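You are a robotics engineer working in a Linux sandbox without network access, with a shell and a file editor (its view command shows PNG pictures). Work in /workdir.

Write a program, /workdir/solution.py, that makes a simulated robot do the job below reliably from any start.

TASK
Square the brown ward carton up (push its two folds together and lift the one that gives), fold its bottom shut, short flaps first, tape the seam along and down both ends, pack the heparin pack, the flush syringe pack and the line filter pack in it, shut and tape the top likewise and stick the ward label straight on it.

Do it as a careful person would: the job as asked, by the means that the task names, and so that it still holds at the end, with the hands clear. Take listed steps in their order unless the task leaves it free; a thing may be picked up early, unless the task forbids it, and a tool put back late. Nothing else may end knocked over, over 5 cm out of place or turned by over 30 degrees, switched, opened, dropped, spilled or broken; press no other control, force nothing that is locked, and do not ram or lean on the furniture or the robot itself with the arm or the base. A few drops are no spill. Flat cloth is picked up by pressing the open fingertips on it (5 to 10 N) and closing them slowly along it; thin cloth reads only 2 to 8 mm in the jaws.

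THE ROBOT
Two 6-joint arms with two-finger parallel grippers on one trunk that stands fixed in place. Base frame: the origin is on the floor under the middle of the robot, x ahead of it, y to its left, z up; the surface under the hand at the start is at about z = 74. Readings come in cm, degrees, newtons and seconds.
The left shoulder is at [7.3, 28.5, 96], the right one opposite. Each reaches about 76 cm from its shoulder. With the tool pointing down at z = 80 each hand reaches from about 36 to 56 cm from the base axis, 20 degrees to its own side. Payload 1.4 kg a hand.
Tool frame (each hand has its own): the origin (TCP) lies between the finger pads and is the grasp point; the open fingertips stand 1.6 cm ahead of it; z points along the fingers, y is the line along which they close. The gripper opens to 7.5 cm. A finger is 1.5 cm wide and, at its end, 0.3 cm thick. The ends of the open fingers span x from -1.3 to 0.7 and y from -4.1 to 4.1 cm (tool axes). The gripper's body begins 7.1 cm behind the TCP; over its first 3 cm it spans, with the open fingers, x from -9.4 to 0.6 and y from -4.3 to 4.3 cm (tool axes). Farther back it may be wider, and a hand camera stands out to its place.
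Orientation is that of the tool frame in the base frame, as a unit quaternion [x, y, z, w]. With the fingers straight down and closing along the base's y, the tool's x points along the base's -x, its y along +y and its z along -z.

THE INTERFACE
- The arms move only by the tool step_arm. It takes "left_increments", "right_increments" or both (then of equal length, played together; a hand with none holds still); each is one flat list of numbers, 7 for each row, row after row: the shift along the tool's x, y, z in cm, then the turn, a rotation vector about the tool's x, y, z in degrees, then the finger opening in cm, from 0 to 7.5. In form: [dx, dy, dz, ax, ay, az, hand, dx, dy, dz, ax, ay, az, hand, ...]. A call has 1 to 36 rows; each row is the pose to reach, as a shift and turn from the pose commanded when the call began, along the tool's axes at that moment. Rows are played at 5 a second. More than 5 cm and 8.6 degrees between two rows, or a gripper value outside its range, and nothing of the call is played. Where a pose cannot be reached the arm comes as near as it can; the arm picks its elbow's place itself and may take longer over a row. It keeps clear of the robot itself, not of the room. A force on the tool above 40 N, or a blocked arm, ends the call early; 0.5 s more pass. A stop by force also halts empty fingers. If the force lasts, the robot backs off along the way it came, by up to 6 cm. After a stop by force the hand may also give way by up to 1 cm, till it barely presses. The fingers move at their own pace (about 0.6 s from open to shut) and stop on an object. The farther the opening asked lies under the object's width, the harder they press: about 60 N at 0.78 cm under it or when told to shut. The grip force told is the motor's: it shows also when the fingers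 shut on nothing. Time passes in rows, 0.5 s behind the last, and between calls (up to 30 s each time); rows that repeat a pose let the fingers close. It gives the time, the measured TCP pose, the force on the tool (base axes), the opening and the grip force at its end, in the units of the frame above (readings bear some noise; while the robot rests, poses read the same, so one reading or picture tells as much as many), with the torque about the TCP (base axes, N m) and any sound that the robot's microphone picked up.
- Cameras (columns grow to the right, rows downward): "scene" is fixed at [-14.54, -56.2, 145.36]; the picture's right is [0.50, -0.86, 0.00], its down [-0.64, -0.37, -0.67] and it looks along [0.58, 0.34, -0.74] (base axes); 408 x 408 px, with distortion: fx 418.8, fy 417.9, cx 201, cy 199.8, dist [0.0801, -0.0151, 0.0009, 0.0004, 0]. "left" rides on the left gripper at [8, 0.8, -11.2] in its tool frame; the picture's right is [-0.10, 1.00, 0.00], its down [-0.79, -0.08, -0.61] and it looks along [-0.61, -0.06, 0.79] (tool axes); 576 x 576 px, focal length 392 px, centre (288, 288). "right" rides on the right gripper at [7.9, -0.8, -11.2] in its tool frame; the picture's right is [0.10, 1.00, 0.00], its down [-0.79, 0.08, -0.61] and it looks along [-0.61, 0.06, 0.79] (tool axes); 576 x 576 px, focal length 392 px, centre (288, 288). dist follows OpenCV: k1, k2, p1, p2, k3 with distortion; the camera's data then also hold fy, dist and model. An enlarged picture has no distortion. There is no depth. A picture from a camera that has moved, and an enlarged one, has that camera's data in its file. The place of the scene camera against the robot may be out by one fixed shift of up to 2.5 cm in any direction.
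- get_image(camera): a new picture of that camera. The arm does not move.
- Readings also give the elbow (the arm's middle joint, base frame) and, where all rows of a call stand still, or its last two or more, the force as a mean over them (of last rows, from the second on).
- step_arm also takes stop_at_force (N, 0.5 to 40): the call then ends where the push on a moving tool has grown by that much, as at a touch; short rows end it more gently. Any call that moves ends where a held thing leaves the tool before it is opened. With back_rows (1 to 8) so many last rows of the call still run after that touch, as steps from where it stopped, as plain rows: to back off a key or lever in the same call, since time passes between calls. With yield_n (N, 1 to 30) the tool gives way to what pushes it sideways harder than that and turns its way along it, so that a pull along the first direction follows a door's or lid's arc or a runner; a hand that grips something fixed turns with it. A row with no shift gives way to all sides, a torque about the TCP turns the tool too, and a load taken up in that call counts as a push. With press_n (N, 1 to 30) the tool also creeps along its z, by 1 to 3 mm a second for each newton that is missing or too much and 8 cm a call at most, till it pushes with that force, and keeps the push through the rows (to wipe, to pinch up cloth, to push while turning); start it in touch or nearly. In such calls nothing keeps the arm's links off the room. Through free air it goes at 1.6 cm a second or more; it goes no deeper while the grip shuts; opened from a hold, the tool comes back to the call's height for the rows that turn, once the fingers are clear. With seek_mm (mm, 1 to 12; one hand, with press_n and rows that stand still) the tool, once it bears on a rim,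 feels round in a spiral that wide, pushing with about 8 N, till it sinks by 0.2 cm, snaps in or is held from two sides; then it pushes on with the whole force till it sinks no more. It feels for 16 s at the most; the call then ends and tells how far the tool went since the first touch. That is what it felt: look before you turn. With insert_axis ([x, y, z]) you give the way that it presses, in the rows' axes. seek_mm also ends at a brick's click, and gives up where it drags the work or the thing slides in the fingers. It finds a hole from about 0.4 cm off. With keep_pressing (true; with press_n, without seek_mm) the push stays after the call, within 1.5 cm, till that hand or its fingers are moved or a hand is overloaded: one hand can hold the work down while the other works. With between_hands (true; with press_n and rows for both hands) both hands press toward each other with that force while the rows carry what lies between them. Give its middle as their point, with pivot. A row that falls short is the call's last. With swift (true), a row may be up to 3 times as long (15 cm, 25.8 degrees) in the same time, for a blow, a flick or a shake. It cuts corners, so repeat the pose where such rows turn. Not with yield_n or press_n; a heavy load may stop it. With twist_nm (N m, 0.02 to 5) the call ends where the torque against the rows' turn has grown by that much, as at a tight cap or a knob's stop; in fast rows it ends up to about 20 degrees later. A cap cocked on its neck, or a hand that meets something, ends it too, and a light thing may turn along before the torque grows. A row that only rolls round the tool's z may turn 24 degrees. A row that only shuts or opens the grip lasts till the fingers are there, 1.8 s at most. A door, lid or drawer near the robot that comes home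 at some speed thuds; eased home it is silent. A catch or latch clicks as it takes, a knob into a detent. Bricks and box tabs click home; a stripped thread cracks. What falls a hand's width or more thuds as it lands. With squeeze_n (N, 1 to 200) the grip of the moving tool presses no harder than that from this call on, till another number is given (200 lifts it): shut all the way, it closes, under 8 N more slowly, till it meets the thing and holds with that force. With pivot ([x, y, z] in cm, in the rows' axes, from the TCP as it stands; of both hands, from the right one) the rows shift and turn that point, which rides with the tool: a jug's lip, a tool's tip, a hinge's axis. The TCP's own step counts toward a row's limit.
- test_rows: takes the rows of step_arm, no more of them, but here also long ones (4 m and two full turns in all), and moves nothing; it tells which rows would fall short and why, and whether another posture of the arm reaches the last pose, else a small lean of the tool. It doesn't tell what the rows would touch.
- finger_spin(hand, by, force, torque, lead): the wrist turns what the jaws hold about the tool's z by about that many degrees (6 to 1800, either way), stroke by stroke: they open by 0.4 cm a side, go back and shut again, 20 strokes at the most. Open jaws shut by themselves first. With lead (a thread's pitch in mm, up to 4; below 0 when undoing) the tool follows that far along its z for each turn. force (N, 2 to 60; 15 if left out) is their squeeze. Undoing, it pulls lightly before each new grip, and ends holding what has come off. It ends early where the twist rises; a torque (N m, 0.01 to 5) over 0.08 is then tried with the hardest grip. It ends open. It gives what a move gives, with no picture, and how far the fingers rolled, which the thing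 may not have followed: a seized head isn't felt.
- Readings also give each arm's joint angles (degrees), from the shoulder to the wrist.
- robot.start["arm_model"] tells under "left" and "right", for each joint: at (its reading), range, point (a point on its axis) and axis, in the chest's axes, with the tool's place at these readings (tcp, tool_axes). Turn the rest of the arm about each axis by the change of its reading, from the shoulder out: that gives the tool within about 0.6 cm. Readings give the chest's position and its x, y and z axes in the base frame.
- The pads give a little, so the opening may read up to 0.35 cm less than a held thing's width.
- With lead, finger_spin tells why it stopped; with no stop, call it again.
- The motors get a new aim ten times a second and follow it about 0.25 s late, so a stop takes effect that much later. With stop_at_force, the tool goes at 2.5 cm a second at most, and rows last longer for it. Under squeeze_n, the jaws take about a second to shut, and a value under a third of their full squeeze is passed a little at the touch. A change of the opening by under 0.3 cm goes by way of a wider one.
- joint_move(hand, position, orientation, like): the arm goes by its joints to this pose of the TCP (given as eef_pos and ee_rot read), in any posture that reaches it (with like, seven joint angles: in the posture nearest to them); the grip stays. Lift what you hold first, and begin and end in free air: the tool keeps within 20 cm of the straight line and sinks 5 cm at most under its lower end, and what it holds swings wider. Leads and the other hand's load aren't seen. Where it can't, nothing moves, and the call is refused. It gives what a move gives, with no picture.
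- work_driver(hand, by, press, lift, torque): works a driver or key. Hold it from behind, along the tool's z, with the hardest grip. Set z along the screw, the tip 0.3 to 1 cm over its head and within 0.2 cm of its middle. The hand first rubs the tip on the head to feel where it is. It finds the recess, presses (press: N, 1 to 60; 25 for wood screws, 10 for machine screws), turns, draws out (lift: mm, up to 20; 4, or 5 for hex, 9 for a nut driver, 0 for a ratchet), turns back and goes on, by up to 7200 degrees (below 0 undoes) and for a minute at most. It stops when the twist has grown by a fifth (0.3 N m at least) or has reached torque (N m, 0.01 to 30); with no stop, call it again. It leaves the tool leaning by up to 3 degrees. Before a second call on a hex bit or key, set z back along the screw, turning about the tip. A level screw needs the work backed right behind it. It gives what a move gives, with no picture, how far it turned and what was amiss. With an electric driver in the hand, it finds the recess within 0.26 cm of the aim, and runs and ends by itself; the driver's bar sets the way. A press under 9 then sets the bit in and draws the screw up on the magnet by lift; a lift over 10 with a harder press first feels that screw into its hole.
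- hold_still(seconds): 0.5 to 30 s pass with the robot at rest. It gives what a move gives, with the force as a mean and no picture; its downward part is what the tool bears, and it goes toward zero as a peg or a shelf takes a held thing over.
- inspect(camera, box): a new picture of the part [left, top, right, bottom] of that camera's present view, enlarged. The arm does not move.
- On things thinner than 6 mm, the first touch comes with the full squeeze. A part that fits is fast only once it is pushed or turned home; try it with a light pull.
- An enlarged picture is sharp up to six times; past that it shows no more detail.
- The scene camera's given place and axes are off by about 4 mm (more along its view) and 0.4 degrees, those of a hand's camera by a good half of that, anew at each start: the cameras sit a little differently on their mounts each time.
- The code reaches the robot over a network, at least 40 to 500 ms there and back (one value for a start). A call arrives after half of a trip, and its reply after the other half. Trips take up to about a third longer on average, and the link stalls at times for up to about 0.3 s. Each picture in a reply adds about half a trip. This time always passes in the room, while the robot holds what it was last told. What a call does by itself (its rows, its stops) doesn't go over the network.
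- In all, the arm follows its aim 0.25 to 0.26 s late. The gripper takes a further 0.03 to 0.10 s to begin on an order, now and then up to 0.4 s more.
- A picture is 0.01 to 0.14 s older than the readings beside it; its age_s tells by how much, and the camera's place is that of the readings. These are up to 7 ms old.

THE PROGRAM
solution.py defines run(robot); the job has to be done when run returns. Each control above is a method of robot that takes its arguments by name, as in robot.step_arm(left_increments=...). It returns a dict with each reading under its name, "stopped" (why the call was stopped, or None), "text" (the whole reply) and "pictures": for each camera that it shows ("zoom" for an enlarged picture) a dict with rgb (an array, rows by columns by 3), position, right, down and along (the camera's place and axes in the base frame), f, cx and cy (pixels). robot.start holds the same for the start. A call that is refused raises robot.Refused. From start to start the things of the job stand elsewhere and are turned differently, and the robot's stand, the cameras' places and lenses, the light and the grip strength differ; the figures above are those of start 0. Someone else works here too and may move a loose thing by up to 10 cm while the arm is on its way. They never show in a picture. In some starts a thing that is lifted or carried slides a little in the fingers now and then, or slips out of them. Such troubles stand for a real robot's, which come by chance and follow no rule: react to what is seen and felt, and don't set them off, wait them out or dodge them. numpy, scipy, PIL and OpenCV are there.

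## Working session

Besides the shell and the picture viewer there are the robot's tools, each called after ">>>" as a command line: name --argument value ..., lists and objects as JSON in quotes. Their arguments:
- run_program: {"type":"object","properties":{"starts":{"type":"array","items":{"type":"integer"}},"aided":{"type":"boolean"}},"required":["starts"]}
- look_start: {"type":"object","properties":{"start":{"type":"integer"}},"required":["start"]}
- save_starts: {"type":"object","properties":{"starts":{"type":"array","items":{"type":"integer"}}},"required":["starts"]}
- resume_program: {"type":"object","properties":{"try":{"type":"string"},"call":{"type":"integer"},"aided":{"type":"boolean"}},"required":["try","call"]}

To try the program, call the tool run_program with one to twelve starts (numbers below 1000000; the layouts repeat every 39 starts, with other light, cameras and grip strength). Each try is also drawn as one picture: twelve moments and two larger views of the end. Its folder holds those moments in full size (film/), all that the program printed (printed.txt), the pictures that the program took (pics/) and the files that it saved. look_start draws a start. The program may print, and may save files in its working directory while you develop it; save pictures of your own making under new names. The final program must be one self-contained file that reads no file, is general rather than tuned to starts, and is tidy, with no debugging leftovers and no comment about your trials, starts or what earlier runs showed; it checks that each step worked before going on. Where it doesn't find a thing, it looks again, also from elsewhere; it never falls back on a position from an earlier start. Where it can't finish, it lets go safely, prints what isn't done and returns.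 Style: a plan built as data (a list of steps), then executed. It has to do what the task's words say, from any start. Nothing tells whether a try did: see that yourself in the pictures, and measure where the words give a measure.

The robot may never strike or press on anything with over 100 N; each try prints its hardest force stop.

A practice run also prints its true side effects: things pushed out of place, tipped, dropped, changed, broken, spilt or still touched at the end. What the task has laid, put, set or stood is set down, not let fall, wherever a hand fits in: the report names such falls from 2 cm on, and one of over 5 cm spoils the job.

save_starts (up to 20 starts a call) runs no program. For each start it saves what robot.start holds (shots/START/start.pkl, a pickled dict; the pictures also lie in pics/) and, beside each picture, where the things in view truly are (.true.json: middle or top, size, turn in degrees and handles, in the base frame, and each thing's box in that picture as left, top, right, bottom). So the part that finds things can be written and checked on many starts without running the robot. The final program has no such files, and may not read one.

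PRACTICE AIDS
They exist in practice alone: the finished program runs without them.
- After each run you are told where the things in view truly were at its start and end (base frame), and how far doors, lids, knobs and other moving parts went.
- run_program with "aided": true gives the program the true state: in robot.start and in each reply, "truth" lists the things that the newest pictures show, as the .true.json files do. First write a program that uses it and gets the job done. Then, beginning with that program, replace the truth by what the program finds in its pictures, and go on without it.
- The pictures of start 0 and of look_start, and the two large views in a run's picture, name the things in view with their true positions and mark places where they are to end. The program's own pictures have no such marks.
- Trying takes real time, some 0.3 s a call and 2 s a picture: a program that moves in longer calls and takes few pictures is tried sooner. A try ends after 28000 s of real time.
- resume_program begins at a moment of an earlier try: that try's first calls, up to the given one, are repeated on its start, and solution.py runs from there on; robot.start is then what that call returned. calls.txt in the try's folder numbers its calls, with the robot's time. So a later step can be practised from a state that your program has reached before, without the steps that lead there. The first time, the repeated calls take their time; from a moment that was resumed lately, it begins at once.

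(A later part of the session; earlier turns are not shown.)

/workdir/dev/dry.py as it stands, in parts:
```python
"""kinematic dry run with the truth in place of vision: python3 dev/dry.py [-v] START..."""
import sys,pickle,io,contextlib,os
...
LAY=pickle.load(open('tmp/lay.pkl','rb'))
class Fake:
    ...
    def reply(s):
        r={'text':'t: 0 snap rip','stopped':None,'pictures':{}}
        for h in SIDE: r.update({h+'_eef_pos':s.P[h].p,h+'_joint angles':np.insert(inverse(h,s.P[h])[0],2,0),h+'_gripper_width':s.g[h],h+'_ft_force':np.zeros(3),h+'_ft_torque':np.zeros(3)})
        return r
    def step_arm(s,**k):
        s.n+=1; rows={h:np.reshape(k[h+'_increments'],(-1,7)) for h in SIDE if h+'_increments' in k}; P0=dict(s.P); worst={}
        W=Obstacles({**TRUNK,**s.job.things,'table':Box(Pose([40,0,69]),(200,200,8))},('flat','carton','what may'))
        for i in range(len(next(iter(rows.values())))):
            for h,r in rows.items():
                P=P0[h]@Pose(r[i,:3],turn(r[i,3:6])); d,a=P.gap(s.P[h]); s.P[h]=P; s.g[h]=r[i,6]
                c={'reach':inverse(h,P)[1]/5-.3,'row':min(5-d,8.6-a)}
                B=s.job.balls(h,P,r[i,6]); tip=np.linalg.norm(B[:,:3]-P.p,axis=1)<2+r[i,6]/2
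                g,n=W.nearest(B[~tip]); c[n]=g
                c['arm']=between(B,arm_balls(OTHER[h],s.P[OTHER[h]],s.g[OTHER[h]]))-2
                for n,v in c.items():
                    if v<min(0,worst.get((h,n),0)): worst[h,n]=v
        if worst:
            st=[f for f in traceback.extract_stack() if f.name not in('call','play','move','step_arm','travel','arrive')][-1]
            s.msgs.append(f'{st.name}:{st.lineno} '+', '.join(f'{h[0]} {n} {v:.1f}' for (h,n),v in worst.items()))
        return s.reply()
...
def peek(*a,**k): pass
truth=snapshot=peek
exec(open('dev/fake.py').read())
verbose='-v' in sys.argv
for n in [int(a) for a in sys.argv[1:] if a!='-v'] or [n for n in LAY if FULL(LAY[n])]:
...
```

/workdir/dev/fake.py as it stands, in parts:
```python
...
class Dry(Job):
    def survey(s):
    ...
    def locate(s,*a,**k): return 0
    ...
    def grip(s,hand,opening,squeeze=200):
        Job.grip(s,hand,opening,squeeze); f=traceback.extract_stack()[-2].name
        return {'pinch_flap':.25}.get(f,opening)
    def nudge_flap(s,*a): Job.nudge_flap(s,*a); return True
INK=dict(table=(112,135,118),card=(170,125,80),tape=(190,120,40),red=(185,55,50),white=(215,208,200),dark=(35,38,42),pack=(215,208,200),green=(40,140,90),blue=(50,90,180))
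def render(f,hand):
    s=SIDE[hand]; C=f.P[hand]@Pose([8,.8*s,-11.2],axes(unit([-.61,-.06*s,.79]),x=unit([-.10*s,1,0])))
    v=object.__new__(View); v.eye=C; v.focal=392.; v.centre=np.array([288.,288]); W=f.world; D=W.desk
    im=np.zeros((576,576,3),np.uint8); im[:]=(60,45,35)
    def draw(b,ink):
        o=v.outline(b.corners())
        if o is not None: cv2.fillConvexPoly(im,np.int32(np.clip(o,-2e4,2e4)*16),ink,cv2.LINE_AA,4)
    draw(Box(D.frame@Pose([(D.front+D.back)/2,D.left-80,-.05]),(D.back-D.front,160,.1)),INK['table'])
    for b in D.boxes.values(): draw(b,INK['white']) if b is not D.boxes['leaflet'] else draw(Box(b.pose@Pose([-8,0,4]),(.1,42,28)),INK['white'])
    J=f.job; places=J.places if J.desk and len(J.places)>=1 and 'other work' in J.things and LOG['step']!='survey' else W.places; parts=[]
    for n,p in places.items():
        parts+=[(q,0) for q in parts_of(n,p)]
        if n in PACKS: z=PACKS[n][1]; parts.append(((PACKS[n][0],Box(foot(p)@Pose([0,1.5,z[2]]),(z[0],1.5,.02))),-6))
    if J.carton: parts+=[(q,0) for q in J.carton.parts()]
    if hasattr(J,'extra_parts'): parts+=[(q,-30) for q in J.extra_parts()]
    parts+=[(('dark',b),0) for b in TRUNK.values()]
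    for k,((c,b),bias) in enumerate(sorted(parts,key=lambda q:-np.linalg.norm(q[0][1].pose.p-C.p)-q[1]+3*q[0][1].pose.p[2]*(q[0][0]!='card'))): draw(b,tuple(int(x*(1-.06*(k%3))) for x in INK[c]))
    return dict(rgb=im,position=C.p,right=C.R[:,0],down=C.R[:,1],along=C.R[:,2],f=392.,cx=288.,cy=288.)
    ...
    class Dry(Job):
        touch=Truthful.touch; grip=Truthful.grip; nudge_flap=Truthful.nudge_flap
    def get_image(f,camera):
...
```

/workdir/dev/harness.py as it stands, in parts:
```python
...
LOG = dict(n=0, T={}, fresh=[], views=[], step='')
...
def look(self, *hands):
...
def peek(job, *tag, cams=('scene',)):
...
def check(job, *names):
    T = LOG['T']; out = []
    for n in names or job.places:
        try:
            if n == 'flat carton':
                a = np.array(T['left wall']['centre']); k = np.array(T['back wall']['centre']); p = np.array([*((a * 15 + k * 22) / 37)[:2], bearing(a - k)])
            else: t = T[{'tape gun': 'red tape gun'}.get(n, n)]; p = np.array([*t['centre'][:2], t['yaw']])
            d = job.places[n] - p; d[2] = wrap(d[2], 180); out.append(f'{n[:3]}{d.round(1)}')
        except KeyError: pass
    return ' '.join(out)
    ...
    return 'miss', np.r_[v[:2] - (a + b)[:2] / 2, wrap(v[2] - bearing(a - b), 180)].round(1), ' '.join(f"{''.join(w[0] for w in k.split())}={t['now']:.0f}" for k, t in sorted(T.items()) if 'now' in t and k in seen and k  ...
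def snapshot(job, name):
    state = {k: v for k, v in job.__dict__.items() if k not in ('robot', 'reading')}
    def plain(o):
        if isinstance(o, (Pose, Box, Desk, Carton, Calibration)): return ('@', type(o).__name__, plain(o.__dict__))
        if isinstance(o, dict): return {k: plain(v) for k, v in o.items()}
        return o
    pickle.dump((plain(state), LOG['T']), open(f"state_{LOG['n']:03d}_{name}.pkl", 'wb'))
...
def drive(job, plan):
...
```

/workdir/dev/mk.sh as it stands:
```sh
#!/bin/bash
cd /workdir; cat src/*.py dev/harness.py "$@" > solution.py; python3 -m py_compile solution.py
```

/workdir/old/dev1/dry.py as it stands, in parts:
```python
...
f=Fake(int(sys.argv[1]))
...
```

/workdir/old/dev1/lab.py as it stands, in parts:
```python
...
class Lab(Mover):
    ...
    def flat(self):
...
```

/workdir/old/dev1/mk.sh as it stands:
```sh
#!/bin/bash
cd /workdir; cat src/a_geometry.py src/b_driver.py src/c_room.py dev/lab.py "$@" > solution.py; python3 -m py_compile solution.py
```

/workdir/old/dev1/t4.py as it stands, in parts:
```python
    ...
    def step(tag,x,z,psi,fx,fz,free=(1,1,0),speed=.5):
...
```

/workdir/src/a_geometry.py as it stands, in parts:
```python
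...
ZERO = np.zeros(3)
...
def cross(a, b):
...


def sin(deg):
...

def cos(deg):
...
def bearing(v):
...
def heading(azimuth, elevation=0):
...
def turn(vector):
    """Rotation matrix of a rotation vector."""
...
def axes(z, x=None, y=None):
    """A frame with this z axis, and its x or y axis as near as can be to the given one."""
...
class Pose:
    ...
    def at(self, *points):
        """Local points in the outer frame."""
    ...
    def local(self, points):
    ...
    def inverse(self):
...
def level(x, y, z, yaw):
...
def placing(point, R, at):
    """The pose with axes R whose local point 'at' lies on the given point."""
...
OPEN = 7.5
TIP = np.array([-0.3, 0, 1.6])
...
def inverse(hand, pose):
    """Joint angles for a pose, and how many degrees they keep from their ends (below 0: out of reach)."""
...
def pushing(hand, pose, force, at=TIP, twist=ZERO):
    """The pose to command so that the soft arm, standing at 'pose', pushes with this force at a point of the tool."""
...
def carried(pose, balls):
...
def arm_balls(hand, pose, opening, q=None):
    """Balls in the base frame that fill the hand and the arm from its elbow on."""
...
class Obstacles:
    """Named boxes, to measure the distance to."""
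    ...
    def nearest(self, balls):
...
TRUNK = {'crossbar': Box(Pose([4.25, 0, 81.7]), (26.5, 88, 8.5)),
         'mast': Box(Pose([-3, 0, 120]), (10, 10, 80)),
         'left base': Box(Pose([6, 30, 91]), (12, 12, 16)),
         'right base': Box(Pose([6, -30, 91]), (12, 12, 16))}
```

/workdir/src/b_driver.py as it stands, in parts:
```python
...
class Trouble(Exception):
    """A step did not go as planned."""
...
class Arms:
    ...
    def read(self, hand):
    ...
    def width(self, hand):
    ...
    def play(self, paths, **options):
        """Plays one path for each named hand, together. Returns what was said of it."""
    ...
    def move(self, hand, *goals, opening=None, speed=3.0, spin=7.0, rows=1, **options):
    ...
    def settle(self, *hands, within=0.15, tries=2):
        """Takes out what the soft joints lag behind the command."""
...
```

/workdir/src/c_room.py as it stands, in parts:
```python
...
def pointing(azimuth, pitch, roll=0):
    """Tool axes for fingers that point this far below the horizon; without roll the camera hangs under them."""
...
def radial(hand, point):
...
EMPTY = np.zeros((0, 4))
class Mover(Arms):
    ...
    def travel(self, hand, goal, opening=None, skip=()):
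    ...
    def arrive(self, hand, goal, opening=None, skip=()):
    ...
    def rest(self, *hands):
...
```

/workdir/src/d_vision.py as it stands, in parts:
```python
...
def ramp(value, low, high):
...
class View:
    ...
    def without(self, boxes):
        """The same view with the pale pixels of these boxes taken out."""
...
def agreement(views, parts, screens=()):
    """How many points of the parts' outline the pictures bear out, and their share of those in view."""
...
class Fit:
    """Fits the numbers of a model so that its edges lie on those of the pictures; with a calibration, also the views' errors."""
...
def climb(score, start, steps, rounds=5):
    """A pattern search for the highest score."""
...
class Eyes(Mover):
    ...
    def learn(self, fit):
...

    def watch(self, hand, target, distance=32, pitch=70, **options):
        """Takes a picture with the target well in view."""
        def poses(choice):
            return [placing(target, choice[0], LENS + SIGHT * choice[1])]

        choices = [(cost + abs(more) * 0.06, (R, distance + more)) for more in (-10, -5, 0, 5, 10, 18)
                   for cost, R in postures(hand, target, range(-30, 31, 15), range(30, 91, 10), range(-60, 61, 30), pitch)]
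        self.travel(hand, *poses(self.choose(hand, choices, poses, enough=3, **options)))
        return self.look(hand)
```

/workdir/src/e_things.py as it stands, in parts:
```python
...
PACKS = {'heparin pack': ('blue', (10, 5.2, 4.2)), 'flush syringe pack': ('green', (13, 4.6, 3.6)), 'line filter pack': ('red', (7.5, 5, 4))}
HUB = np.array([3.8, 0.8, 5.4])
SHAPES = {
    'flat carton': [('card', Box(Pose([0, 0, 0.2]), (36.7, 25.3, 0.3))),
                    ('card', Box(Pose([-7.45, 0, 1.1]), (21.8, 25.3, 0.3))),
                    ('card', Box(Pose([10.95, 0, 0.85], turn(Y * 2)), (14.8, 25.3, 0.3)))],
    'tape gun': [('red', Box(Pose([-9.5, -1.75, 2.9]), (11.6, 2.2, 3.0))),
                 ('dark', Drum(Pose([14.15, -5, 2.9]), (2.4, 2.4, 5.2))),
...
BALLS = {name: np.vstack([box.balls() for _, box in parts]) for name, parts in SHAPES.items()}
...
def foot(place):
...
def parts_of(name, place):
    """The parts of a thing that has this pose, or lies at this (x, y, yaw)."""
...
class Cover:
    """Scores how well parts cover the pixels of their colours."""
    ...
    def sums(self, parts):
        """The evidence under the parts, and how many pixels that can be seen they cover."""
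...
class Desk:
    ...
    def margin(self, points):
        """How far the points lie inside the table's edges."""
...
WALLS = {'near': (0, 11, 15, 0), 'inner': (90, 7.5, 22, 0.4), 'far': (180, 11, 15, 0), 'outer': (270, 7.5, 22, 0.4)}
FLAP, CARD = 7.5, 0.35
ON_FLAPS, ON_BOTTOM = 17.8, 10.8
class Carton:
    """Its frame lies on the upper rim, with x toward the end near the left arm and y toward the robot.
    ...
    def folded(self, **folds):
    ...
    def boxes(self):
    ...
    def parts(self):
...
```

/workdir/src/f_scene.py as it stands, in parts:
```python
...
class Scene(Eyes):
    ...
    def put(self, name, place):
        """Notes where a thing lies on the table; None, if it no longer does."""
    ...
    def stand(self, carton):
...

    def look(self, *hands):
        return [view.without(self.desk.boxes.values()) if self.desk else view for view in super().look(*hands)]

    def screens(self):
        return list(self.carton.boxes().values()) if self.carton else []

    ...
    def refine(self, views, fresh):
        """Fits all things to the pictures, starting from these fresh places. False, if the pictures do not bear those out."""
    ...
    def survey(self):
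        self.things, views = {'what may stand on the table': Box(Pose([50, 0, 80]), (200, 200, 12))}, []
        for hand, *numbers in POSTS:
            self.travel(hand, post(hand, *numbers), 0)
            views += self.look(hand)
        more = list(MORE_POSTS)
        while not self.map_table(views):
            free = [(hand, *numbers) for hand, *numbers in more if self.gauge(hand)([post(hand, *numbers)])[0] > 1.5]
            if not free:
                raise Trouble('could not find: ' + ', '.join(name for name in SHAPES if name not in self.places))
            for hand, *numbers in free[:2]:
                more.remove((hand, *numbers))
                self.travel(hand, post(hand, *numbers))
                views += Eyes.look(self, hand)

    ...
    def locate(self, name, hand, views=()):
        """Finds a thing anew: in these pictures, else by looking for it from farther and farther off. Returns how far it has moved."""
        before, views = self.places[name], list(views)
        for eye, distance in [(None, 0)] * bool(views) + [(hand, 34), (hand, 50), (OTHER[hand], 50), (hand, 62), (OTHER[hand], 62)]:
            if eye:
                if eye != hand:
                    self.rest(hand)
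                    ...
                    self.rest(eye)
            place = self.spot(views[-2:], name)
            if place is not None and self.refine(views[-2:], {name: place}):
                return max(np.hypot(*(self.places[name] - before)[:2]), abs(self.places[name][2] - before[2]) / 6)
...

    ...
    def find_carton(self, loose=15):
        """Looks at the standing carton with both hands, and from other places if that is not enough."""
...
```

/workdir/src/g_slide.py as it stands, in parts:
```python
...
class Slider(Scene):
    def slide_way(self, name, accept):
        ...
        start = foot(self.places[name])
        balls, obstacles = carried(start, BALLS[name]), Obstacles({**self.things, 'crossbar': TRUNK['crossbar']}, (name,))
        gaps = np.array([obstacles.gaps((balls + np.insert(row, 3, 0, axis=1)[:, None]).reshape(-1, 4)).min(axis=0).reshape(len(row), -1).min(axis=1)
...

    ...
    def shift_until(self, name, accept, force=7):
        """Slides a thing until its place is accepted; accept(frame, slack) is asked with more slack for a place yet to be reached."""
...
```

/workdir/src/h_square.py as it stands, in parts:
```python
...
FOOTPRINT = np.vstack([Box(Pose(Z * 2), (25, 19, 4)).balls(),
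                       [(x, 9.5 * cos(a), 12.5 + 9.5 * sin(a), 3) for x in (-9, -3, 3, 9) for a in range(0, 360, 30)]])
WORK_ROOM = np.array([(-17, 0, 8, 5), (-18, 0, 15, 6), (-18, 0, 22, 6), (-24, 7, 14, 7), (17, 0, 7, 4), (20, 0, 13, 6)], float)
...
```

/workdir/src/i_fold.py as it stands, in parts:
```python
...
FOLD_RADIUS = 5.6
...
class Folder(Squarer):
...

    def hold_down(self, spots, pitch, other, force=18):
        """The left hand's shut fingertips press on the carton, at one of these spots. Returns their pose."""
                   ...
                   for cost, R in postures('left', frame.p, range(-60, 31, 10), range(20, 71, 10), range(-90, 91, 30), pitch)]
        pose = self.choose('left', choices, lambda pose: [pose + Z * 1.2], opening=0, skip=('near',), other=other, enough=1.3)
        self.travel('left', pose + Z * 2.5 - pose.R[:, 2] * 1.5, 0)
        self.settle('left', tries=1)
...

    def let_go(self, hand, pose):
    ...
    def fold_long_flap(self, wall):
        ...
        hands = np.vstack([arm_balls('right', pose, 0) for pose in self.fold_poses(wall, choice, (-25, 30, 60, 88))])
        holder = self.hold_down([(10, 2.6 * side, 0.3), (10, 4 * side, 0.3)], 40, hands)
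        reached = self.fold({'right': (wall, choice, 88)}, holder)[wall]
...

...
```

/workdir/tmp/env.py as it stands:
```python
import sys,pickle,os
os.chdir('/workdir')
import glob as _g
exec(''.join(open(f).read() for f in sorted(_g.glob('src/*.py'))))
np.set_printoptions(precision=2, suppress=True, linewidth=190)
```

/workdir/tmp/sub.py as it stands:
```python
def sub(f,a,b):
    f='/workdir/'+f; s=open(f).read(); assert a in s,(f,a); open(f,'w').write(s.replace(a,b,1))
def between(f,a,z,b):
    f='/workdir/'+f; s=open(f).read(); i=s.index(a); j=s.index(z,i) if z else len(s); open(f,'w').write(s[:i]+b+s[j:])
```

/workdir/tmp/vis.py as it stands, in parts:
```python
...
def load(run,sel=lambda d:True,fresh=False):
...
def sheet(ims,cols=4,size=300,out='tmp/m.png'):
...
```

```bash
cd /workdir && cat > src/j_tape.py <<'E'


# ---------------------------------------------------------------- the tape gun

GUN, GUN_WEIGHT, HANDLE = 'tape gun', 4.9, 2.2
ROLLER, GUN_MIDDLE = np.array([14.15, -5, 2.9]), np.array([2.5, -0.5, 2.9])
# The gun lies nose away, but is worked with the hand the other way round: so it is first turned on the table.
TURNING_GRIPS = [(abs(lean) * 0.02 + abs(x + 7) * 0.1, Pose([x, -1.75, 2.9], turn(Y * lean) @ axes(-Z, x=-X)))
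                 for x in (-6, -7.5, -9) for lean in (-24, -12, 0, 10, 20)]
WORKING_GRIP = Pose([-5, -1.75, 2.9], axes(heading(0, -65), x=X))
# The roller's way in the carton's frame: x, z, the nose's tilt, and the push along x and z.
TAPE_ON = [(-14.2, -5.5, 90, 0, 0), (-12.4, -5.5, 90, 3, 0), (-12.4, -5.5, 90, 6, 0), (-12.4, -2.5, 90, 6, 1), (-12.4, 0.4, 90, 6, 1),
           (-12.05, 1.4, 86, 5, -3), (-11.2, 1.75, 82, 3, -6), (-8, 1.7, 70, 2, -6), (-4, 1.7, 70, 2, -6), (0.5, 1.7, 70, 2, -6)]
TAPE_OFF = [(3.5, 1.6, 65, 2, -6), (7, 1.6, 55, 2, -6), (10.5, 1.6, 45, 2, -6), (13.6, 1, 38, 2, 0), (13, -1, 35, 0.5, -1.5),
            (12.3, -1.5, 35, -3.5, -1.5), (12.3, -5.3, 35, -3.5, -2)]
TAPE_CUT = [(13.5, -5, 60, 0, 0), (15.3, -4.6, 85, 0, 0), (17, -6, 85, 0, 0), (18, -7, 85, 0, 0), (19, -7.5, 90, 0, 0), (20.5, -7.5, 90, 0, 0)]


class Taper(Folder):
    def grip_keys(self, frame, grip):
        return [frame @ grip + Z * 0.4, frame @ grip @ Pose(Z * -7)]

    def take(self, name, grip, opening, width, squeeze=200):
        """Shuts the right hand on a thing that it stands over, and lifts it a little. False, if it holds nothing of that width."""
        goal = foot(self.places[name]) @ grip
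        self.move('right', goal @ Pose(Z * -3.5), opening=opening, speed=2)
        self.settle('right', tries=1)
        self.move('right', goal, speed=1.2)
        if abs(self.grip('right', 0, squeeze) - width + 0.15) > 0.55:
            self.grip('right', opening)
            self.move('right', goal @ Pose(Z * -7), speed=2)
            return False
        self.lying, self.hold, self.load['right'] = self.places[name], grip, carried(grip.inverse(), BALLS[name])
        self.put(name, None)
        self.move('right', goal + Z * 4, speed=1.2)
        return self.holds(name, width)

    def holds(self, name, width):
        """Whether the thing is still in the right hand; if not, it is looked for below."""
        if self.width('right') > width - 0.8:
            return True
        frame, self.load['right'] = self.command['right'] @ self.hold.inverse(), EMPTY
        self.put(name, (*frame.p[:2], self.lying[2]))
        self.locate(name, 'right')
        return False

    def lay(self, name, place, opening):
        goal = foot(place) @ self.hold
        self.travel('right', goal + Z * 5)
        self.move('right', goal + Z * 1.5, goal, speed=0.8)
        self.grip('right', opening)
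        self.load['right'] = EMPTY
        self.put(name, place)
        self.move('right', goal @ Pose(Z * -7), speed=2)

    def turning_grip(self, *frames):
        _, grip, room, _ = self.best('right', TURNING_GRIPS, lambda grip: [pose for frame in frames for pose in self.grip_keys(frame, grip)],
                                     opening=5, skip=(GUN, 'table', 'arm'), enough=1.5)
        return grip, room

    def turn_gun(self, place):
        for _ in range(4):
            grip, room = self.turning_grip(foot(self.places[GUN]), foot(place))
            if room < 0.1:
                raise Trouble('the right hand does not get at the tape gun')
            self.arrive('right', self.grip_keys(foot(self.places[GUN]), grip)[1], 5)
            if self.locate(GUN, 'right', self.look('right')) < 2.5 and self.take(GUN, grip, 5, HANDLE):
                self.lay(GUN, place, 5)
                if self.locate(GUN, 'right', self.look('right')) < 2:
                    return
        raise Trouble('the tape gun could not be turned')

    def stage_gun(self):
        """Lays the gun where the working grip can be taken, out of the carton's way."""
        self.gun_home = self.places[GUN]
        self.shift_until(GUN, lambda frame, slack: self.turning_grip(frame)[1] > 0.4 + slack, force=9)
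        self.gun_start = self.places[GUN]
        fixed, gauge = Obstacles({**self.things, **TRUNK}, (GUN,)), self.gauge('right', 4.5, (GUN, 'table', 'arm'))
        zone = np.vstack([carried(foot(place), np.vstack([FOOTPRINT, WORK_ROOM])) for place in (self.site, self.carton.values)])
        best = np.inf, None
        for shift in sorted(product(range(-10, 17, 2), range(-10, 17, 2), range(-10, 121, 10)), key=np.linalg.norm):
            cost, frame = np.hypot(*shift[:2]) * 0.05 + abs(shift[2]) * 0.005, foot(self.gun_start + shift)
            room = gauge(self.grip_keys(frame, WORKING_GRIP), 0.5)[0] if cost < best[0] else 0
            if room > 0.5:
                balls = carried(frame, BALLS[GUN])
                room = min(room, fixed.nearest(balls)[0], between(balls, zone) + 1, self.desk.margin(frame.at(HUB)) - 4)
                if room > 0.3 and cost + 2 - min(room, 2) < best[0] and self.turning_grip(foot(self.gun_start), frame)[1] > 0.3:
                    best = cost + 2 - min(room, 2), tuple(self.gun_start + shift)
        if best[1] is None:
            raise Trouble('there is no place to lay the tape gun ready')
        self.gun_stage = np.array(best[1])
        print('   stage', self.gun_home.round(), self.gun_start.round(), self.gun_stage.round(), round(best[0], 1))  #dev
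        self.turn_gun(self.gun_stage)

    def upright(self, x, z, tilt, y=0):
        """The right hand's pose for the roller at this place in the carton's frame."""
        R = np.column_stack([heading(180, -tilt), heading(180, 90 - tilt), Y])
        return self.carton.frame @ placing(np.array([x, y, z]), R, ROLLER) @ self.hold

    def bearing_on(self, pose, force):
        """The command that carries the gun at this pose and presses its roller on with this force."""
        roller, middle, lift = self.hold.local(ROLLER), self.hold.local(GUN_MIDDLE), Z * GUN_WEIGHT
        return pushing('right', pose, force + lift, roller, cross(pose.R @ (middle - roller), lift) * 0.01)

    def check_gun(self):
        """The left hand looks how the gun lies in the right one, and where that puts it against the carton. True, if it is fit to work."""
        views = self.watch('left', self.carton.frame.at(0, 0, 7), 42, 35)
        tool, height = self.pose('right'), self.carton.height

        def hold(values):
            return Pose(self.hold.p + values[:3], turn(values[3:]) @ self.hold.R)

        def gun(values):
            return parts_of(GUN, tool @ hold(values).inverse())

        cover, spread = Cover(views, {colour for colour, _ in SHAPES[GUN]}), np.array([1.2, 0.4, 1, 1.5, 6, 1.5])
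        _, start = climb(lambda values: cover.sums(gun(values))[0] - 5 * ((values / spread) ** 2).sum(), np.zeros(6), spread, 3)
        fit = Fit(views, lambda values: gun(values[:6]) + Carton(values[6:], height).parts(), np.r_[np.zeros(6), self.carton.values],
                  np.r_[spread, 0.5, 0.5, 1.5, 1.5, 5, 5, 5, 5], self.calibration, start=np.r_[start, self.carton.values])
        count, match = agreement(views, gun(fit.values[:6]), self.screens())
        print('   gun in hand', start, fit.values[:6], fit.doubt[:6], count, round(match, 2), (fit.values[6:] - self.carton.values)[:3], gun_miss(self, tool @ hold(fit.values[:6]).inverse(), fit.values[6:]))  #dev
        if count < 15 or match < 0.5 or abs(fit.values[4]) > 14:
            return False
        self.learn(fit)
        self.hold = (tool @ hold(fit.values[:6]).inverse()).inverse() @ self.pose('right')
        self.stand(Carton(fit.values[6:], height))
        return True

    def fetch_gun(self):
        for _ in range(4):
            self.rest('left')
            self.locate(GUN, 'right')
            if self.gauge('right', 4.5, (GUN, 'table'))(self.grip_keys(foot(self.places[GUN]), WORKING_GRIP))[0] < 0.2:
                self.turn_gun(self.gun_stage)
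            self.arrive('right', self.grip_keys(foot(self.places[GUN]), WORKING_GRIP)[1], 4.5)
            if self.take(GUN, WORKING_GRIP, 4.5, HANDLE):
                self.travel('right', self.bearing_on(self.upright(-4, 9.5, 65), ZERO))
                if self.holds(GUN, HANDLE):
                    if self.check_gun():
                        return
                    self.lay(GUN, self.gun_stage, 4.5)
        raise Trouble('the tape gun could not be taken')

    def shut_flaps(self):
        """The open left hand comes down on both long flaps and follows them till they lie flat. Returns its pose there."""
        frame = self.carton.frame

        def astride(fold):
            pose = frame @ placing(np.array([6.5, 0, 0.4 + FOLD_RADIUS * cos(fold) + 0.3 * sin(fold)]), pointing(180, 45), TIP)
            return pose, min(OPEN, 2 * (FLAP - FOLD_RADIUS * sin(fold) + 0.3 * cos(fold)))

        self.arrive('left', astride(25)[0] + Z * 2, OPEN)
        self.play({'left': [(pushing('left', astride(fold)[0], -Z * 20 * ramp(fold, 35, 70)), astride(fold)[1]) for fold in (25, *range(30, 91, 4), 90)]})
        peek(self, 'shut', frame.local(self.pose('left').at(TIP)))  #dev
        if frame.local(self.pose('left').at(TIP))[2] > 1.8:
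            raise Trouble('the long flaps do not shut')
        self.stand(self.carton.folded(**dict.fromkeys(WALLS, 90)))
        return astride(90)[0]

    def roll(self, way, drift):
        """Leads the roller along the way, taking out how it drifts wherever it does not press. True, once the tape is cut."""
        frame = self.carton.frame
        for x, z, tilt, push_x, push_z in way:
            force = np.array([push_x, 0, push_z])
            text = self.move('right', self.bearing_on(self.upright(x + drift[0], z + drift[2], tilt, drift[1]), frame.R @ force), speed=0.5, spin=3, rows=3)
            miss = [x, 0, z] - frame.local(self.pose('right').at(self.hold.local(ROLLER)))
            print('   roll', x, z, miss.round(1), end='')  #dev
            drift += 0.6 * miss * (abs(force) < 3) * (force.any() or x < 0 or Y)
            if 'snap' in text:
                return True
        return False

    def tape(self):
        self.travel('right', self.bearing_on(self.upright(-16, -3, 90), ZERO))
        astride, drift = self.shut_flaps(), np.zeros(3)
        self.roll(TAPE_ON, drift)
        peek(self, 'half')  #dev
        gun = np.vstack([self.balls('right', self.upright(*step[:3])) for step in TAPE_OFF + TAPE_CUT])
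        self.move('left', astride + Z * 1.5, astride + (Z * 2 + self.carton.frame.R[:, 0] * 4), speed=1)
        holder = self.hold_down([(x, -5.7, 0.6) for x in (3, 6, 0, -3)], 45, gun, 20)
        self.roll(TAPE_OFF, drift)
        peek(self, 'down')  #dev
        cut = self.roll(TAPE_CUT, drift)
        peek(self, 'cut', cut)  #dev
        self.move('right', *[self.bearing_on(self.upright(*step), ZERO) for step in ((19, -3, 80), (18, 6, 65), (0, 7, 75))], speed=2)
        self.let_go('left', holder)
        if not cut:
            raise Trouble('the tape did not come off the gun')
        self.rest('left')
        self.lay(GUN, self.gun_stage, 4.5)
        self.find_carton(0)
E
python3 - <<'E'
exec(open('/workdir/tmp/sub.py').read())
sub('dev/harness.py',"def snapshot(",'''def gun_miss(job, frame, v):
    T = LOG['T']
    if not all(k in LOG['fresh'] for k in ('red tape gun', 'left wall', 'right wall')): return ''
    a, b = np.array(T['left wall']['centre']), np.array(T['right wall']['centre']); B = level(*(a + b)[:2] / 2, 0, bearing(a - b))
    return 'miss', (level(*v[:2], 0, v[2]).local(frame.at(0, 0, 2.9)) - B.local(T['red tape gun']['centre'])).round(1), T['red tape gun']['tilt']
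def snapshot(''')
sub('dev/fake.py',"    def nudge_flap","    def check_gun(s): s.watch('left', s.carton.frame.at(0, 0, 7), 42, 35); return True\n    def holds(s,*a): return True\n    def nudge_flap")
sub('dev/fake.py',"return {'pinch_flap':.25}.get(f,opening)","return {'pinch_flap':.25,'take':sys._getframe(1).f_locals.get('width')}.get(f,opening)")
sub('dev/fake.py',"nudge_flap=Truthful.nudge_flap","nudge_flap=Truthful.nudge_flap; holds=Truthful.holds")
sub('dev/fake.py',"    if hasattr(J,'extra_parts'): parts+=[(q,-30) for q in J.extra_parts()]","    if len(J.load['right'])>60: parts+=[(q,-30) for q in parts_of(GUN,f.P['right']@J.hold.inverse())]")
sub('dev/dry.py',"'text':'t: 0 snap rip'","'text':'t: 0'+' snap'*(sys._getframe(5).f_locals.get('x')==18)")
sub('dev/dry.py',"truth=snapshot=peek","truth=snapshot=carton_miss=gun_miss=peek")
E
cat > dev/r1.py <<'E'
class Job(Taper): pass
STEPS_DEV=[('survey',),('make_room',),('take_flap',),('square',),('stage_gun',),('fold_short_flaps',),('crease_short_flaps',142),('fold_long_flaps',142),('fetch_gun',),('tape',)]
def run(robot): drive(Job(robot),STEPS_DEV)
E
dev/mk.sh dev/r1.py; SHOW=stage timeout 570 python3 dev/dry.py 2 4 13 27 33
```

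```text
Traceback (most recent call last):
  File "/workdir/dev/dry.py", line 38, in <module>
    with contextlib.redirect_stdout(sys.stdout if verbose else out): drive(f.job,STEPS_DEV)
                                                                     ~~~~~^^^^^^^^^^^^^^^^^
  File "<string>", line 1817, in drive
  File "<string>", line 1501, in fold_short_flaps
  File "<string>", line 1491, in fold
  File "<string>", line 344, in play
  File "<string>", line 1754, in call
  File "<string>", line 312, in call
  File "/workdir/dev/dry.py", line 29, in step_arm
    return s.reply()
           ~~~~~~~^^
  File "/workdir/dev/dry.py", line 11, in reply
    r={'text':'t: 0'+' snap'*(sys._getframe(5).f_locals.get('x')==18),'stopped':None,'pictures':{}}
                     ~~~~~~~^^~~~~~~~~~~~~~~~~~~~~~~~~~~~~~~~~~~~~~~~
TypeError: can't multiply sequence by non-int of type 'numpy.bool'
```

```bash
cd /workdir && sed -i "s/(sys._getframe(5).f_locals.get('x')==18)/(sys._getframe(6).f_locals.get('push_x') is not None and sys._getframe(6).f_locals.get('x')==18)/" dev/dry.py;  SHOW=stage timeout 570 python3 dev/dry.py 2 4 13 27 33; wc -l solution.py
```

```text
2 [ 41. -24. 108.] 103 19s 1 stage [ 10. -52. -35.] [ 10. -52. -35.] [ 18. -56. -25.] 0.5|== 4 stage_gun #49 1s|roll -14.2 -5.5 [ 1.3  1.7 -1.4]   roll -12.4 -5.5 [-3.3 -0.1 -0.3]   roll -12.4 -5.5 [-7.2 -1.  -0.2]   roll -12.4 -2.5 [-7.  -0.1 -0.3]   roll -12.4 take:1576 r tape gun 3 -0.1|grip:394 r tape gun 0 -0.8|grip:394 r tape gun 0 -1.1
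4 [ 38.  -16.5 108. ] 110 26s 2 stage [ 13. -50. -58.] [ 16. -59. -58.] [ 18. -55. -18.] 0.4|== 4 stage_gun #56 4s|roll -14.2 -5.5 [ 1.2  2.  -1.6]   roll -12.4 -5.5 [-3.   0.  -0.4]   roll -12.4 -5.5 [-6.3 -1.  -0.2]   roll -12.4 -2.5 [-6.2 -0.  -0.4]   roll -12.4 grip:394 r tape gun 0 -0.3|grip:394 r tape gun 0 -1.1
13 [ 38. -15. 108.] 46 9s 3 TROUBLE 46 stage_gun there is no way to slide the tape gun ['stage_gun:1624', 'shift_until:1240'] 
27 [ 41.  -25.5 108. ] 96 20s 0 stage [ 22. -59. -48.] [ 22. -59. -48.] [ 24. -55.  -8.] 0.4|== 4 stage_gun #43 1s|roll -14.2 -5.5 [ 1.3  1.6 -1.3]   roll -12.4 -5.5 [-3.4 -0.1 -0.3]   roll -12.4 -5.5 [-7.4 -1.  -0.3]   roll -12.4 -2.5 [-7.2 -0.1 -0.3]   roll -12.4 grip:394 r tape gun 0 -0.3|grip:394 r tape gun 0 -1.1
33 [ 39.5 -21.  102. ] 103 17s 1 stage [ 17. -57. -45.] [ 17. -57. -45.] [ 19. -53. -15.] 0.4|== 4 stage_gun #49 0s|roll -14.2 -5.5 [ 1.2  2.  -1.5]   roll -12.4 -5.5 [-3.  -0.  -0.3]   roll -12.4 -5.5 [-6.4 -1.  -0.2]   roll -12.4 -2.5 [-6.3 -0.  -0.4]   roll -12.4 grip:394 r tape gun 0 -0.3|grip:394 r tape gun 0 -1.1
1822 solution.py
```

```bash
cd /workdir && python3 - <<'E'
import pickle,numpy as np
L=pickle.load(open('tmp/lay.pkl','rb'))
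print(' '.join(f"{n}:{T['red tape gun']['centre'][:2]},{T['red tape gun']['yaw']:.0f}".replace(' ','') for n,T in L.items() if 'red tape gun' in T))
E
timeout 570 python3 dev/dry.py -v 13 | grep -v '^==' | cut -c1-160 | tail -8
```

```text
2:[9.5,-52.1],-35 3:[17.4,-63.2],-17 4:[13.4,-49.9],-58 5:[16.7,-63.1],-47 7:[5.8,-60.4],-23 8:[6.0,-48.6],-35 11:[12.4,-49.8],-50 13:[18.3,-40.9],-43 17:[40.3,-38.9],-11 18:[9.5,-59.2],-35 19:[13.1,-55.7],-35 20:[13.1,-55.7],-35 22:[26.2,-54.9],-41 23:[7.0,-53.1],-29 24:[10.3,-51.4],-16 26:[16.4,-50.6],-22 27:[22.2,-58.8],-48 28:[11.0,-54.2],-28 29:[9.5,-59.2],-35 30:[10.0,-50.0],-38 31:[9.5,-59.2],-35 32:[13.1,-62.7],-35 33:[16.6,-57.4],-45 34:[22.7,-50.9],-19 35:[2.6,-54.6],-27 36:[2.5,-59.2],-35
   slide line filter pack right [ 53.8 -12.9] [ 65.8 -14.4] 0 room 5.2
   site [ 38. -15. 108.] bench [ 40.12 -17.1 ] 56 True
   slide flat carton right [ 28.12 -11.1 ] [ 40.12 -17.1 ] 0 room 4.6
   site [ 38. -15. 108.] bench [ 40.12 -17.1 ] 56 False
   pin [ 7.  -5.   0.9]
   floor 0
TROUBLE 46 stage_gun there is no way to slide the tape gun ['stage_gun:1624', 'shift_until:1240']
13 [ 38. -15. 108.] 46 7s 0  
```

```bash
cd /workdir && python3 - <<'E'
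exec(open('/workdir/tmp/sub.py').read())
sub('src/g_slide.py',"Obstacles({**self.things, 'crossbar': TRUNK['crossbar']}, (name,))","Obstacles({**self.things, **(TRUNK if name in PACKS else {})}, (name,))")
sub('src/j_tape.py',"print('   roll', x, z, miss.round(1), end='')","print(f' {x}:', *miss.round(1), end='')")
sub('src/j_tape.py',"Obstacles({**self.things, **TRUNK}, (GUN,))","Obstacles(self.things, (GUN,))")
sub('dev/dry.py',"('flat','carton','what may'))","('flat','carton','what may')+('gun',)*(sys._getframe(4).f_code.co_name in('grip','move')))")
sub('dev/fake.py',"    def holds(s,*a)","    def roll(s,way,drift):\n        for x,z,t,*f in way: s.move('right',s.upright(x,z,t),speed=1,spin=5)\n        return True\n    def holds(s,*a)")
sub('dev/fake.py',"holds=Truthful.holds","holds=Truthful.holds; roll=Truthful.roll")
E
dev/mk.sh dev/r1.py; (SHOW="stage " timeout 570 python3 dev/dry.py 7 8 11 13 18 23 24 26 | cut -c1-250 &  SHOW="stage " timeout 570 python3 dev/dry.py 28 29 30 34 35 36 | cut -c1-250; timeout 400 python3 dev/dry.py -r 27; wait)
```

```text
28 [ 39.5 -21.  108. ] 109 16s 2 stage [ 11. -54. -28.] [ 11. -54. -28.] [ 15. -54. -18.] 0.2|TROUBLE 109 tape no room for the left hand (arm) ['tape:1728', 'hold_down:1519', 'choose:492'] 
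29 [ 41. -24. 108.] 109 14s 2 stage [ 10. -59. -35.] [ 10. -59. -35.] [ 10. -59. -35.] 0.0|TROUBLE 109 tape no room for the left hand (arm) ['tape:1728', 'hold_down:1519', 'choose:492'] fold:1491 r reach -0.0
30 [ 39.5 -18.  108. ] 102 17s 1 stage [ 10. -50. -38.] [ 10. -50. -38.] [ 22. -46.  22.] 0.9|TROUBLE 102 tape no room for the left hand (arm) ['tape:1728', 'hold_down:1519', 'choose:492'] take:1583 r crossbar -2.5|lay:1597 r crossbar -0.9
34 [ 41. -24. 108.] 96 14s 0 stage [ 23. -51. -19.] [ 23. -51. -19.] [ 27. -49.   1.] 0.3|TROUBLE 96 tape no room for the left hand (arm) ['tape:1728', 'hold_down:1519', 'choose:492'] 
35 [ 39.5 -19.5 108. ] 109 16s 2 stage [  3. -55. -27.] [  3. -55. -27.] [  5. -57. -27.] 0.1|TROUBLE 109 tape no room for the left hand (arm) ['tape:1728', 'hold_down:1519', 'choose:492'] 
36 [ 41. -24. 108.] 113 14s 3 stage [  2. -59. -35.] [  2. -59. -35.] [  2. -59. -35.] 0.0|TROUBLE 113 tape no room for the left hand (arm) ['tape:1728', 'hold_down:1519', 'choose:492'] 
7 [ 41. -24. 108.] 114 16s 3 stage [  6. -60. -23.] [  6. -60. -23.] [  6. -60. -23.] 0.0|TROUBLE 114 tape no room for the left hand (arm) ['tape:1728', 'hold_down:1519', 'choose:492'] 
8 [ 39.5 -19.5 108. ] 114 16s 3 stage [  6. -49. -35.] [  6. -52. -35.] [ 18. -54. -15.] 0.7|TROUBLE 114 tape no room for the left hand (arm) ['tape:1728', 'hold_down:1519', 'choose:492'] take:1583 r crossbar -0.2
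11 [ 41. -24. 108.] 109 17s 2 stage [ 12. -50. -50.] [ 12. -51. -50.] [ 20. -53. -10.] 0.6|TROUBLE 109 tape no room for the left hand (arm) ['tape:1728', 'hold_down:1519', 'choose:492'] take:1583 r crossbar -3.6|lay:1597 r crossbar -1.8|fold:1491 r r
13 [ 38. -15. 108.] 114 25s 3 stage [ 18. -41. -43.] [ 27. -33. -43.] [ 29. -43.  77.] 1.5|TROUBLE 114 tape no room for the left hand (arm) ['tape:1728', 'hold_down:1519', 'choose:492'] take:1583 r crossbar -2.9|lay:1597 r crossbar -2.1|fold:1491 r r
18 [ 41. -24. 108.] 103 12s 1 stage [ 10. -59. -35.] [ 10. -59. -35.] [ 10. -59. -35.] 0.0|TROUBLE 103 tape no room for the left hand (arm) ['tape:1728', 'hold_down:1519', 'choose:492'] 
23 [ 39.5 -21.  108. ] 108 15s 2 stage [  7. -53. -29.] [  7. -53. -29.] [ 11. -51.  -9.] 0.3|TROUBLE 108 tape no room for the left hand (arm) ['tape:1728', 'hold_down:1519', 'choose:492'] 
24 [ 41. -24. 108.] 104 14s 1 stage [ 10. -51. -16.] [ 10. -51. -16.] [ 12. -53. -16.] 0.1|TROUBLE 104 tape no room for the left hand (arm) ['tape:1728', 'hold_down:1519', 'choose:492'] 
26 [ 41. -24. 108.] 97 14s 0 stage [ 16. -51. -22.] [ 16. -51. -22.] [ 22. -53. -12.] 0.4|TROUBLE 97 tape no room for the left hand (arm) ['tape:1728', 'hold_down:1519', 'choose:492'] 
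27 [ 41.  -25.5 108. ] 170 46s 0 TROUBLE 170 fetch_gun the tape gun could not be taken ['fetch_gun:1690'] 
```

```bash
cd /workdir && python3 - <<'E'
exec(open('/workdir/tmp/sub.py').read())
sub('src/j_tape.py',"""        return grip, room

""","""        return grip, min(room, *(self.headroom(frame) for frame in frames))

    def headroom(self, frame):
        \"\"\"How far the gun keeps from the robot's trunk when it is lifted from there.\"\"\"
        return Obstacles(TRUNK).nearest(carried(frame + Z * 4, BALLS[GUN]))[0]

""")
sub('src/j_tape.py',"        self.turn_gun(self.gun_stage)\n\n    def upright","        if any(self.gun_stage != self.gun_start):\n            self.turn_gun(self.gun_stage)\n\n    def upright")
sub('src/j_tape.py',"""        gun = np.vstack([self.balls('right', self.upright(*step[:3])) for step in TAPE_OFF + TAPE_CUT])
""","""        ahead = [self.upright(*step[:3]) for step in TAPE_OFF + TAPE_CUT]
        gun = {'gun %d %d' % (i, k): box for i, pose in enumerate(ahead) for k, (_, box) in enumerate(parts_of(GUN, pose @ self.hold.inverse()))}
""")
sub('src/j_tape.py',"45, gun, 20)","45, 20, other=np.vstack([arm_balls('right', pose, 2) for pose in ahead]), extra=gun)")
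sub('src/i_fold.py',"def hold_down(self, spots, pitch, other, force=18):","def hold_down(self, spots, pitch, force, **options):")
sub('src/i_fold.py',"skip=('near',), other=other, enough=1.3)","skip=('near',), enough=1.3, **options)")
sub('src/i_fold.py',"40, hands)","40, 18, other=hands)")
sub('src/i_fold.py',"        self.travel('left', pose + Z * 2.5","        print('   hold', frame.local(pose.at(TIP)), frame.R.T @ pose.R[:, 2], self.gauge('left', 0, ('near',), **options)([pose + Z * 1.2]))  #dev\n        self.travel('left', pose + Z * 2.5")
E
dev/mk.sh dev/r1.py; (SHOW="stage ,hold" timeout 570 python3 dev/dry.py 11 13 30 | cut -c1-650 &  timeout 400 python3 dev/dry.py -v -r 27 | grep -E 'gun in|carton \[' | cut -c1-200; wait)
```

```text
11 [ 41. -24. 108.] 109 21s 2 stage [ 12. -50. -50.] [ 15. -57. -50.] [ 19. -55. -20.] 0.5|hold [10.   2.6  0.3] [-0.74 -0.2  -0.64] (np.float64(1.700742199973591), 'arm')|hold [10.  -2.6  0.3] [-0.91 -0.24 -0.34] (np.float64(1.3465154037116216), 'carton outer flap')|TROUBLE 109 tape no room for the left hand (gun 6 0) ['tape:1735', 'hold_down:1519', 'choose:492'] fold:1491 r reach -0.0
13 [ 38. -15. 108.] 46 15s 3 TROUBLE 46 stage_gun there is no way to slide the tape gun ['stage_gun:1629', 'shift_until:1240'] 
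30 [ 39.5 -18.  108. ] 109 19s 2 stage [ 10. -50. -38.] [ 12. -54. -38.] [ 20. -48.   2.] 0.8|hold [10.   2.6  0.3] [-0.73 -0.22 -0.64] (np.float64(1.6543386975224397), 'arm')|hold [10.  -2.6  0.3] [-0.9  -0.27 -0.34] (np.float64(1.3104646711767423), 'carton outer flap')|TROUBLE 109 tape no room for the left hand (reach) ['tape:1735', 'hold_down:1519', 'choose:492'] 
   carton [ 40.8 -25.4 108.3  -0.4 -14.2   0.4   1.2   0.2] 82 0.89 None
   carton [ 40.7 -25.4 108.1  -0.5  75.5   0.7  66.9   0.8] 74 0.8 None
   carton [ 40.5 -25.3 108.1  -0.9  89.4   1.3  90.    1.2] 44 0.71 None
   carton [ 40.7 -25.4 108.3  -1.1  89.4   1.3  90.    1.4] 123 0.79 None
   carton [ 40.6 -25.3 108.4  -1.4  88.8   1.7  90.5  52.1] 56 0.76 None
   carton [ 40.6 -25.3 108.5  -1.7  88.9  59.   91.4  52.9] 61 0.77 None
   gun in hand [ 0.   0.  -1.   0.   0.   1.5] [0. 0. 0. 0. 0. 0.] [1.2 0.4 1.  1.5 6.  1.5] 0 0.0 [-0.01  0.   -0.04] None
   gun in hand [ 0.3   0.   -1.    0.    0.    1.12] [0. 0. 0. 0. 0. 0.] [1.2 0.4 1.  1.5 6.  1.5] 0 0.0 [-0.01 -0.   -0.03] None
   gun in hand [ 0.3   0.   -1.    0.    0.    1.12] [0. 0. 0. 0. 0. 0.] [1.2 0.4 1.  1.5 6.  1.5] 0 0.0 [-0.01 -0.   -0.02] None
   gun in hand [ 0.3   0.   -1.    0.    0.    1.12] [0. 0. 0. 0. 0. 0.] [1.2 0.4 1.  1.5 6.  1.5] 0 0.0 [-0.   -0.   -0.02] None
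```

```bash
cd /workdir && cat >> dev/fake.py <<'E'
    _gi=get_image; SHOTS=[]
    def get_image(f,camera):
        r=_gi(f,camera); SHOTS.append(r['pictures'][camera]['rgb']); pickle.dump(SHOTS[-24:],open('tmp/shots.pkl','wb')); return r
    Fake.get_image=get_image
E
cat > tmp/hold.py <<'E'
import sys; sys.argv=['x','99']
s=open('/workdir/dev/dry.py').read(); exec(s[:s.index("verbose=")])
f=Fake(2); J=f.job=Dry(f); J.truth=LAY[2]; J.survey(); J.put('flat carton',None); J.hold=WORKING_GRIP
for n in PACKS: J.put(n,None)
for site in ((41,-24,108),(41,-24,120),(38,-16,108)):
  for H in (ON_FLAPS,ON_BOTTOM):
    J.stand(Carton([*site,0,90,90,90,90],H)); frame=J.carton.frame
    ahead = [J.upright(*step[:3]) for step in TAPE_OFF + TAPE_CUT]
    gun = {'gun %d %d' % (i, k): box for i, pose in enumerate(ahead) for k, (_, box) in enumerate(parts_of(GUN, pose @ J.hold.inverse()))}
    oth=np.vstack([arm_balls('right', pose, 2) for pose in ahead]); out=[]
    for spot in ((3,-5.7,.6),(9,-6,.6),(-3,-6,.6),(-8,-6,.6)):
        ch=[(0,(a,p,r)) for a in range(-40,41,10) for p in range(10,71,10) for r in range(-90,91,30)]
        P=lambda c:[placing(frame.at(spot),pointing(radial('left',frame.p)+c[0],c[1],c[2]),TIP)+Z*1.2]
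        _,c,room,why=J.best('left',ch,P,opening=0,skip=('near',),other=oth,extra=gun,enough=3); out.append(f'{c} {room:.1f} {why}')
    print(site,H,out,round(min(inverse('right',p)[1] for p in ahead)))
E
timeout 400 python3 dev/dry.py -r 27 & python3 tmp/hold.py; wait; python3 -c "
exec(open('/workdir/tmp/vis.py').read()); S=pickle.load(open('tmp/shots.pkl','rb')); sheet([S[k] for k in (-20,-19,-10,-9,-3,-1)],6,200)"
```

```text
(41, -24, 108) 17.8 ['(-40, 10, -60) -0.9 gun 4 0', '(-40, 10, -60) 0.3 arm', '(-40, 10, -60) -0.5 reach', '(20, 20, 60) -1.8 arm'] 18
(41, -24, 108) 10.8 ['(-30, 30, 0) -1.5 gun 3 0', '(-40, 20, -60) 0.4 arm', '(-40, 10, -90) -1.1 gun 11 3', '(30, 10, 90) -1.9 gun 9 3'] 18
(41, -24, 120) 17.8 ['(-40, 30, 0) 1.1 carton outer flap', '(-40, 40, -30) 1.1 carton outer flap', '(-40, 20, 0) 0.9 carton outer flap', '(-30, 10, 0) 0.6 carton outer flap'] 22
(41, -24, 120) 10.8 ['(-40, 30, 0) 1.1 carton outer flap', '(-40, 50, -30) 1.1 carton outer flap', '(-40, 20, 0) 0.9 carton outer flap', '(-40, 10, 30) 0.5 carton outer flap'] 22
(38, -16, 108) 17.8 ['(-30, 60, -30) -2.1 gun 3 0', '(-40, 20, -90) -0.6 gun 6 3', '(-30, 20, 0) -2.1 gun 2 0', '(40, 10, 60) -1.9 carton inner flap'] 14
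(38, -16, 108) 10.8 ['(-40, 30, -60) -0.6 gun 12 3', '(-40, 30, -60) 0.3 arm', '(-40, 10, -30) -1.8 gun 2 0', '(40, 40, 30) -2.1 arm'] 14
27 [ 41.  -25.5 108. ] 170 41s 0 TROUBLE 170 fetch_gun the tape gun could not be taken ['fetch_gun:1696'] 
```

View /workdir/tmp/m.png

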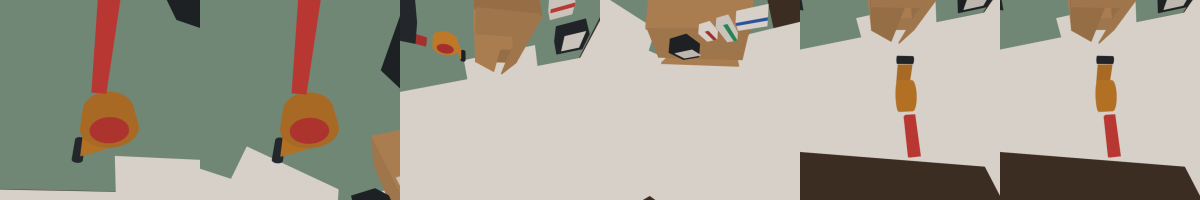

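```bash
cd /workdir && python3 - <<'E'
exec(open('/workdir/tmp/sub.py').read())
between('src/f_scene.py',"    def look(self, *hands):","    def screens(self):","")
sub('src/f_scene.py',"""            place = self.spot(views[-2:], name)
            if place is not None and self.refine(views[-2:], {name: place}):""","""            latest = [view.without(self.desk.boxes.values()) for view in views[-2:]]
            place = self.spot(latest, name)
            if place is not None and self.refine(latest, {name: place}):""")
sub('src/f_scene.py',"views += Eyes.look(self, hand)","views += self.look(hand)")
sub('src/d_vision.py',"def watch(self, hand, target, distance=32, pitch=70, **options):","def watch(self, hand, target, distance=32, pitch=70, opening=None):")
sub('src/d_vision.py',"enough=3, **options)))","enough=3, opening=opening)), opening)")
sub('src/j_tape.py',"at(0, 0, 7), 42, 35)","at(0, 0, 7), 42, 35, OPEN)")
sub('tmp/hold.py',"((41,-24,108),(41,-24,120),(38,-16,108))","[(*p,y) for p in ((41,-24),(38,-16),(44,-26)) for y in (116,122,128)]")
sub('tmp/hold.py',"skip=('near',)","skip=('near','outer flap')")
sub('tmp/hold.py',"(9,-6,.6),(-3,-6,.6),(-8,-6,.6)","(7,-6,.6)")
sub('tmp/hold.py',"(ON_FLAPS,ON_BOTTOM)","(ON_FLAPS,)")
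sub('tmp/hold.py',"range(-40,41,10) for p in range(10,71,10)","range(-60,1,10) for p in range(20,61,10)")
E
dev/mk.sh dev/r1.py; python3 tmp/hold.py
```

```text
(41, -24, 116) 17.8 ['(-40, 20, -60) 1.1 arm', '(-50, 20, -90) 1.3 carton outer wall'] 21
(41, -24, 122) 17.8 ['(-40, 30, -60) 1.5 carton outer wall', '(-40, 40, -60) 1.6 carton outer wall'] 23
(41, -24, 128) 17.8 ['(-20, 40, -30) 1.7 arm', '(-30, 40, -30) 1.6 carton outer wall'] 24
(38, -16, 116) 17.8 ['(-60, 20, -60) 0.5 reach', '(-60, 20, -90) 1.1 arm'] 16
(38, -16, 122) 17.8 ['(-50, 30, -90) 1.5 carton outer wall', '(-60, 40, -90) 1.6 carton outer wall'] 18
(38, -16, 128) 17.8 ['(-40, 40, -60) 1.8 carton outer wall', '(-50, 60, -60) 1.7 carton outer wall'] 19
(44, -26, 116) 17.8 ['(-40, 20, -30) 0.8 arm', '(-40, 20, -60) 1.2 carton outer wall'] 26
(44, -26, 122) 17.8 ['(-30, 30, -30) 1.4 arm', '(-40, 30, -60) 1.4 carton outer wall'] 28
(44, -26, 128) 17.8 ['(-30, 30, -60) 1.6 carton outer wall', '(-30, 40, -30) 1.6 arm'] 29
```

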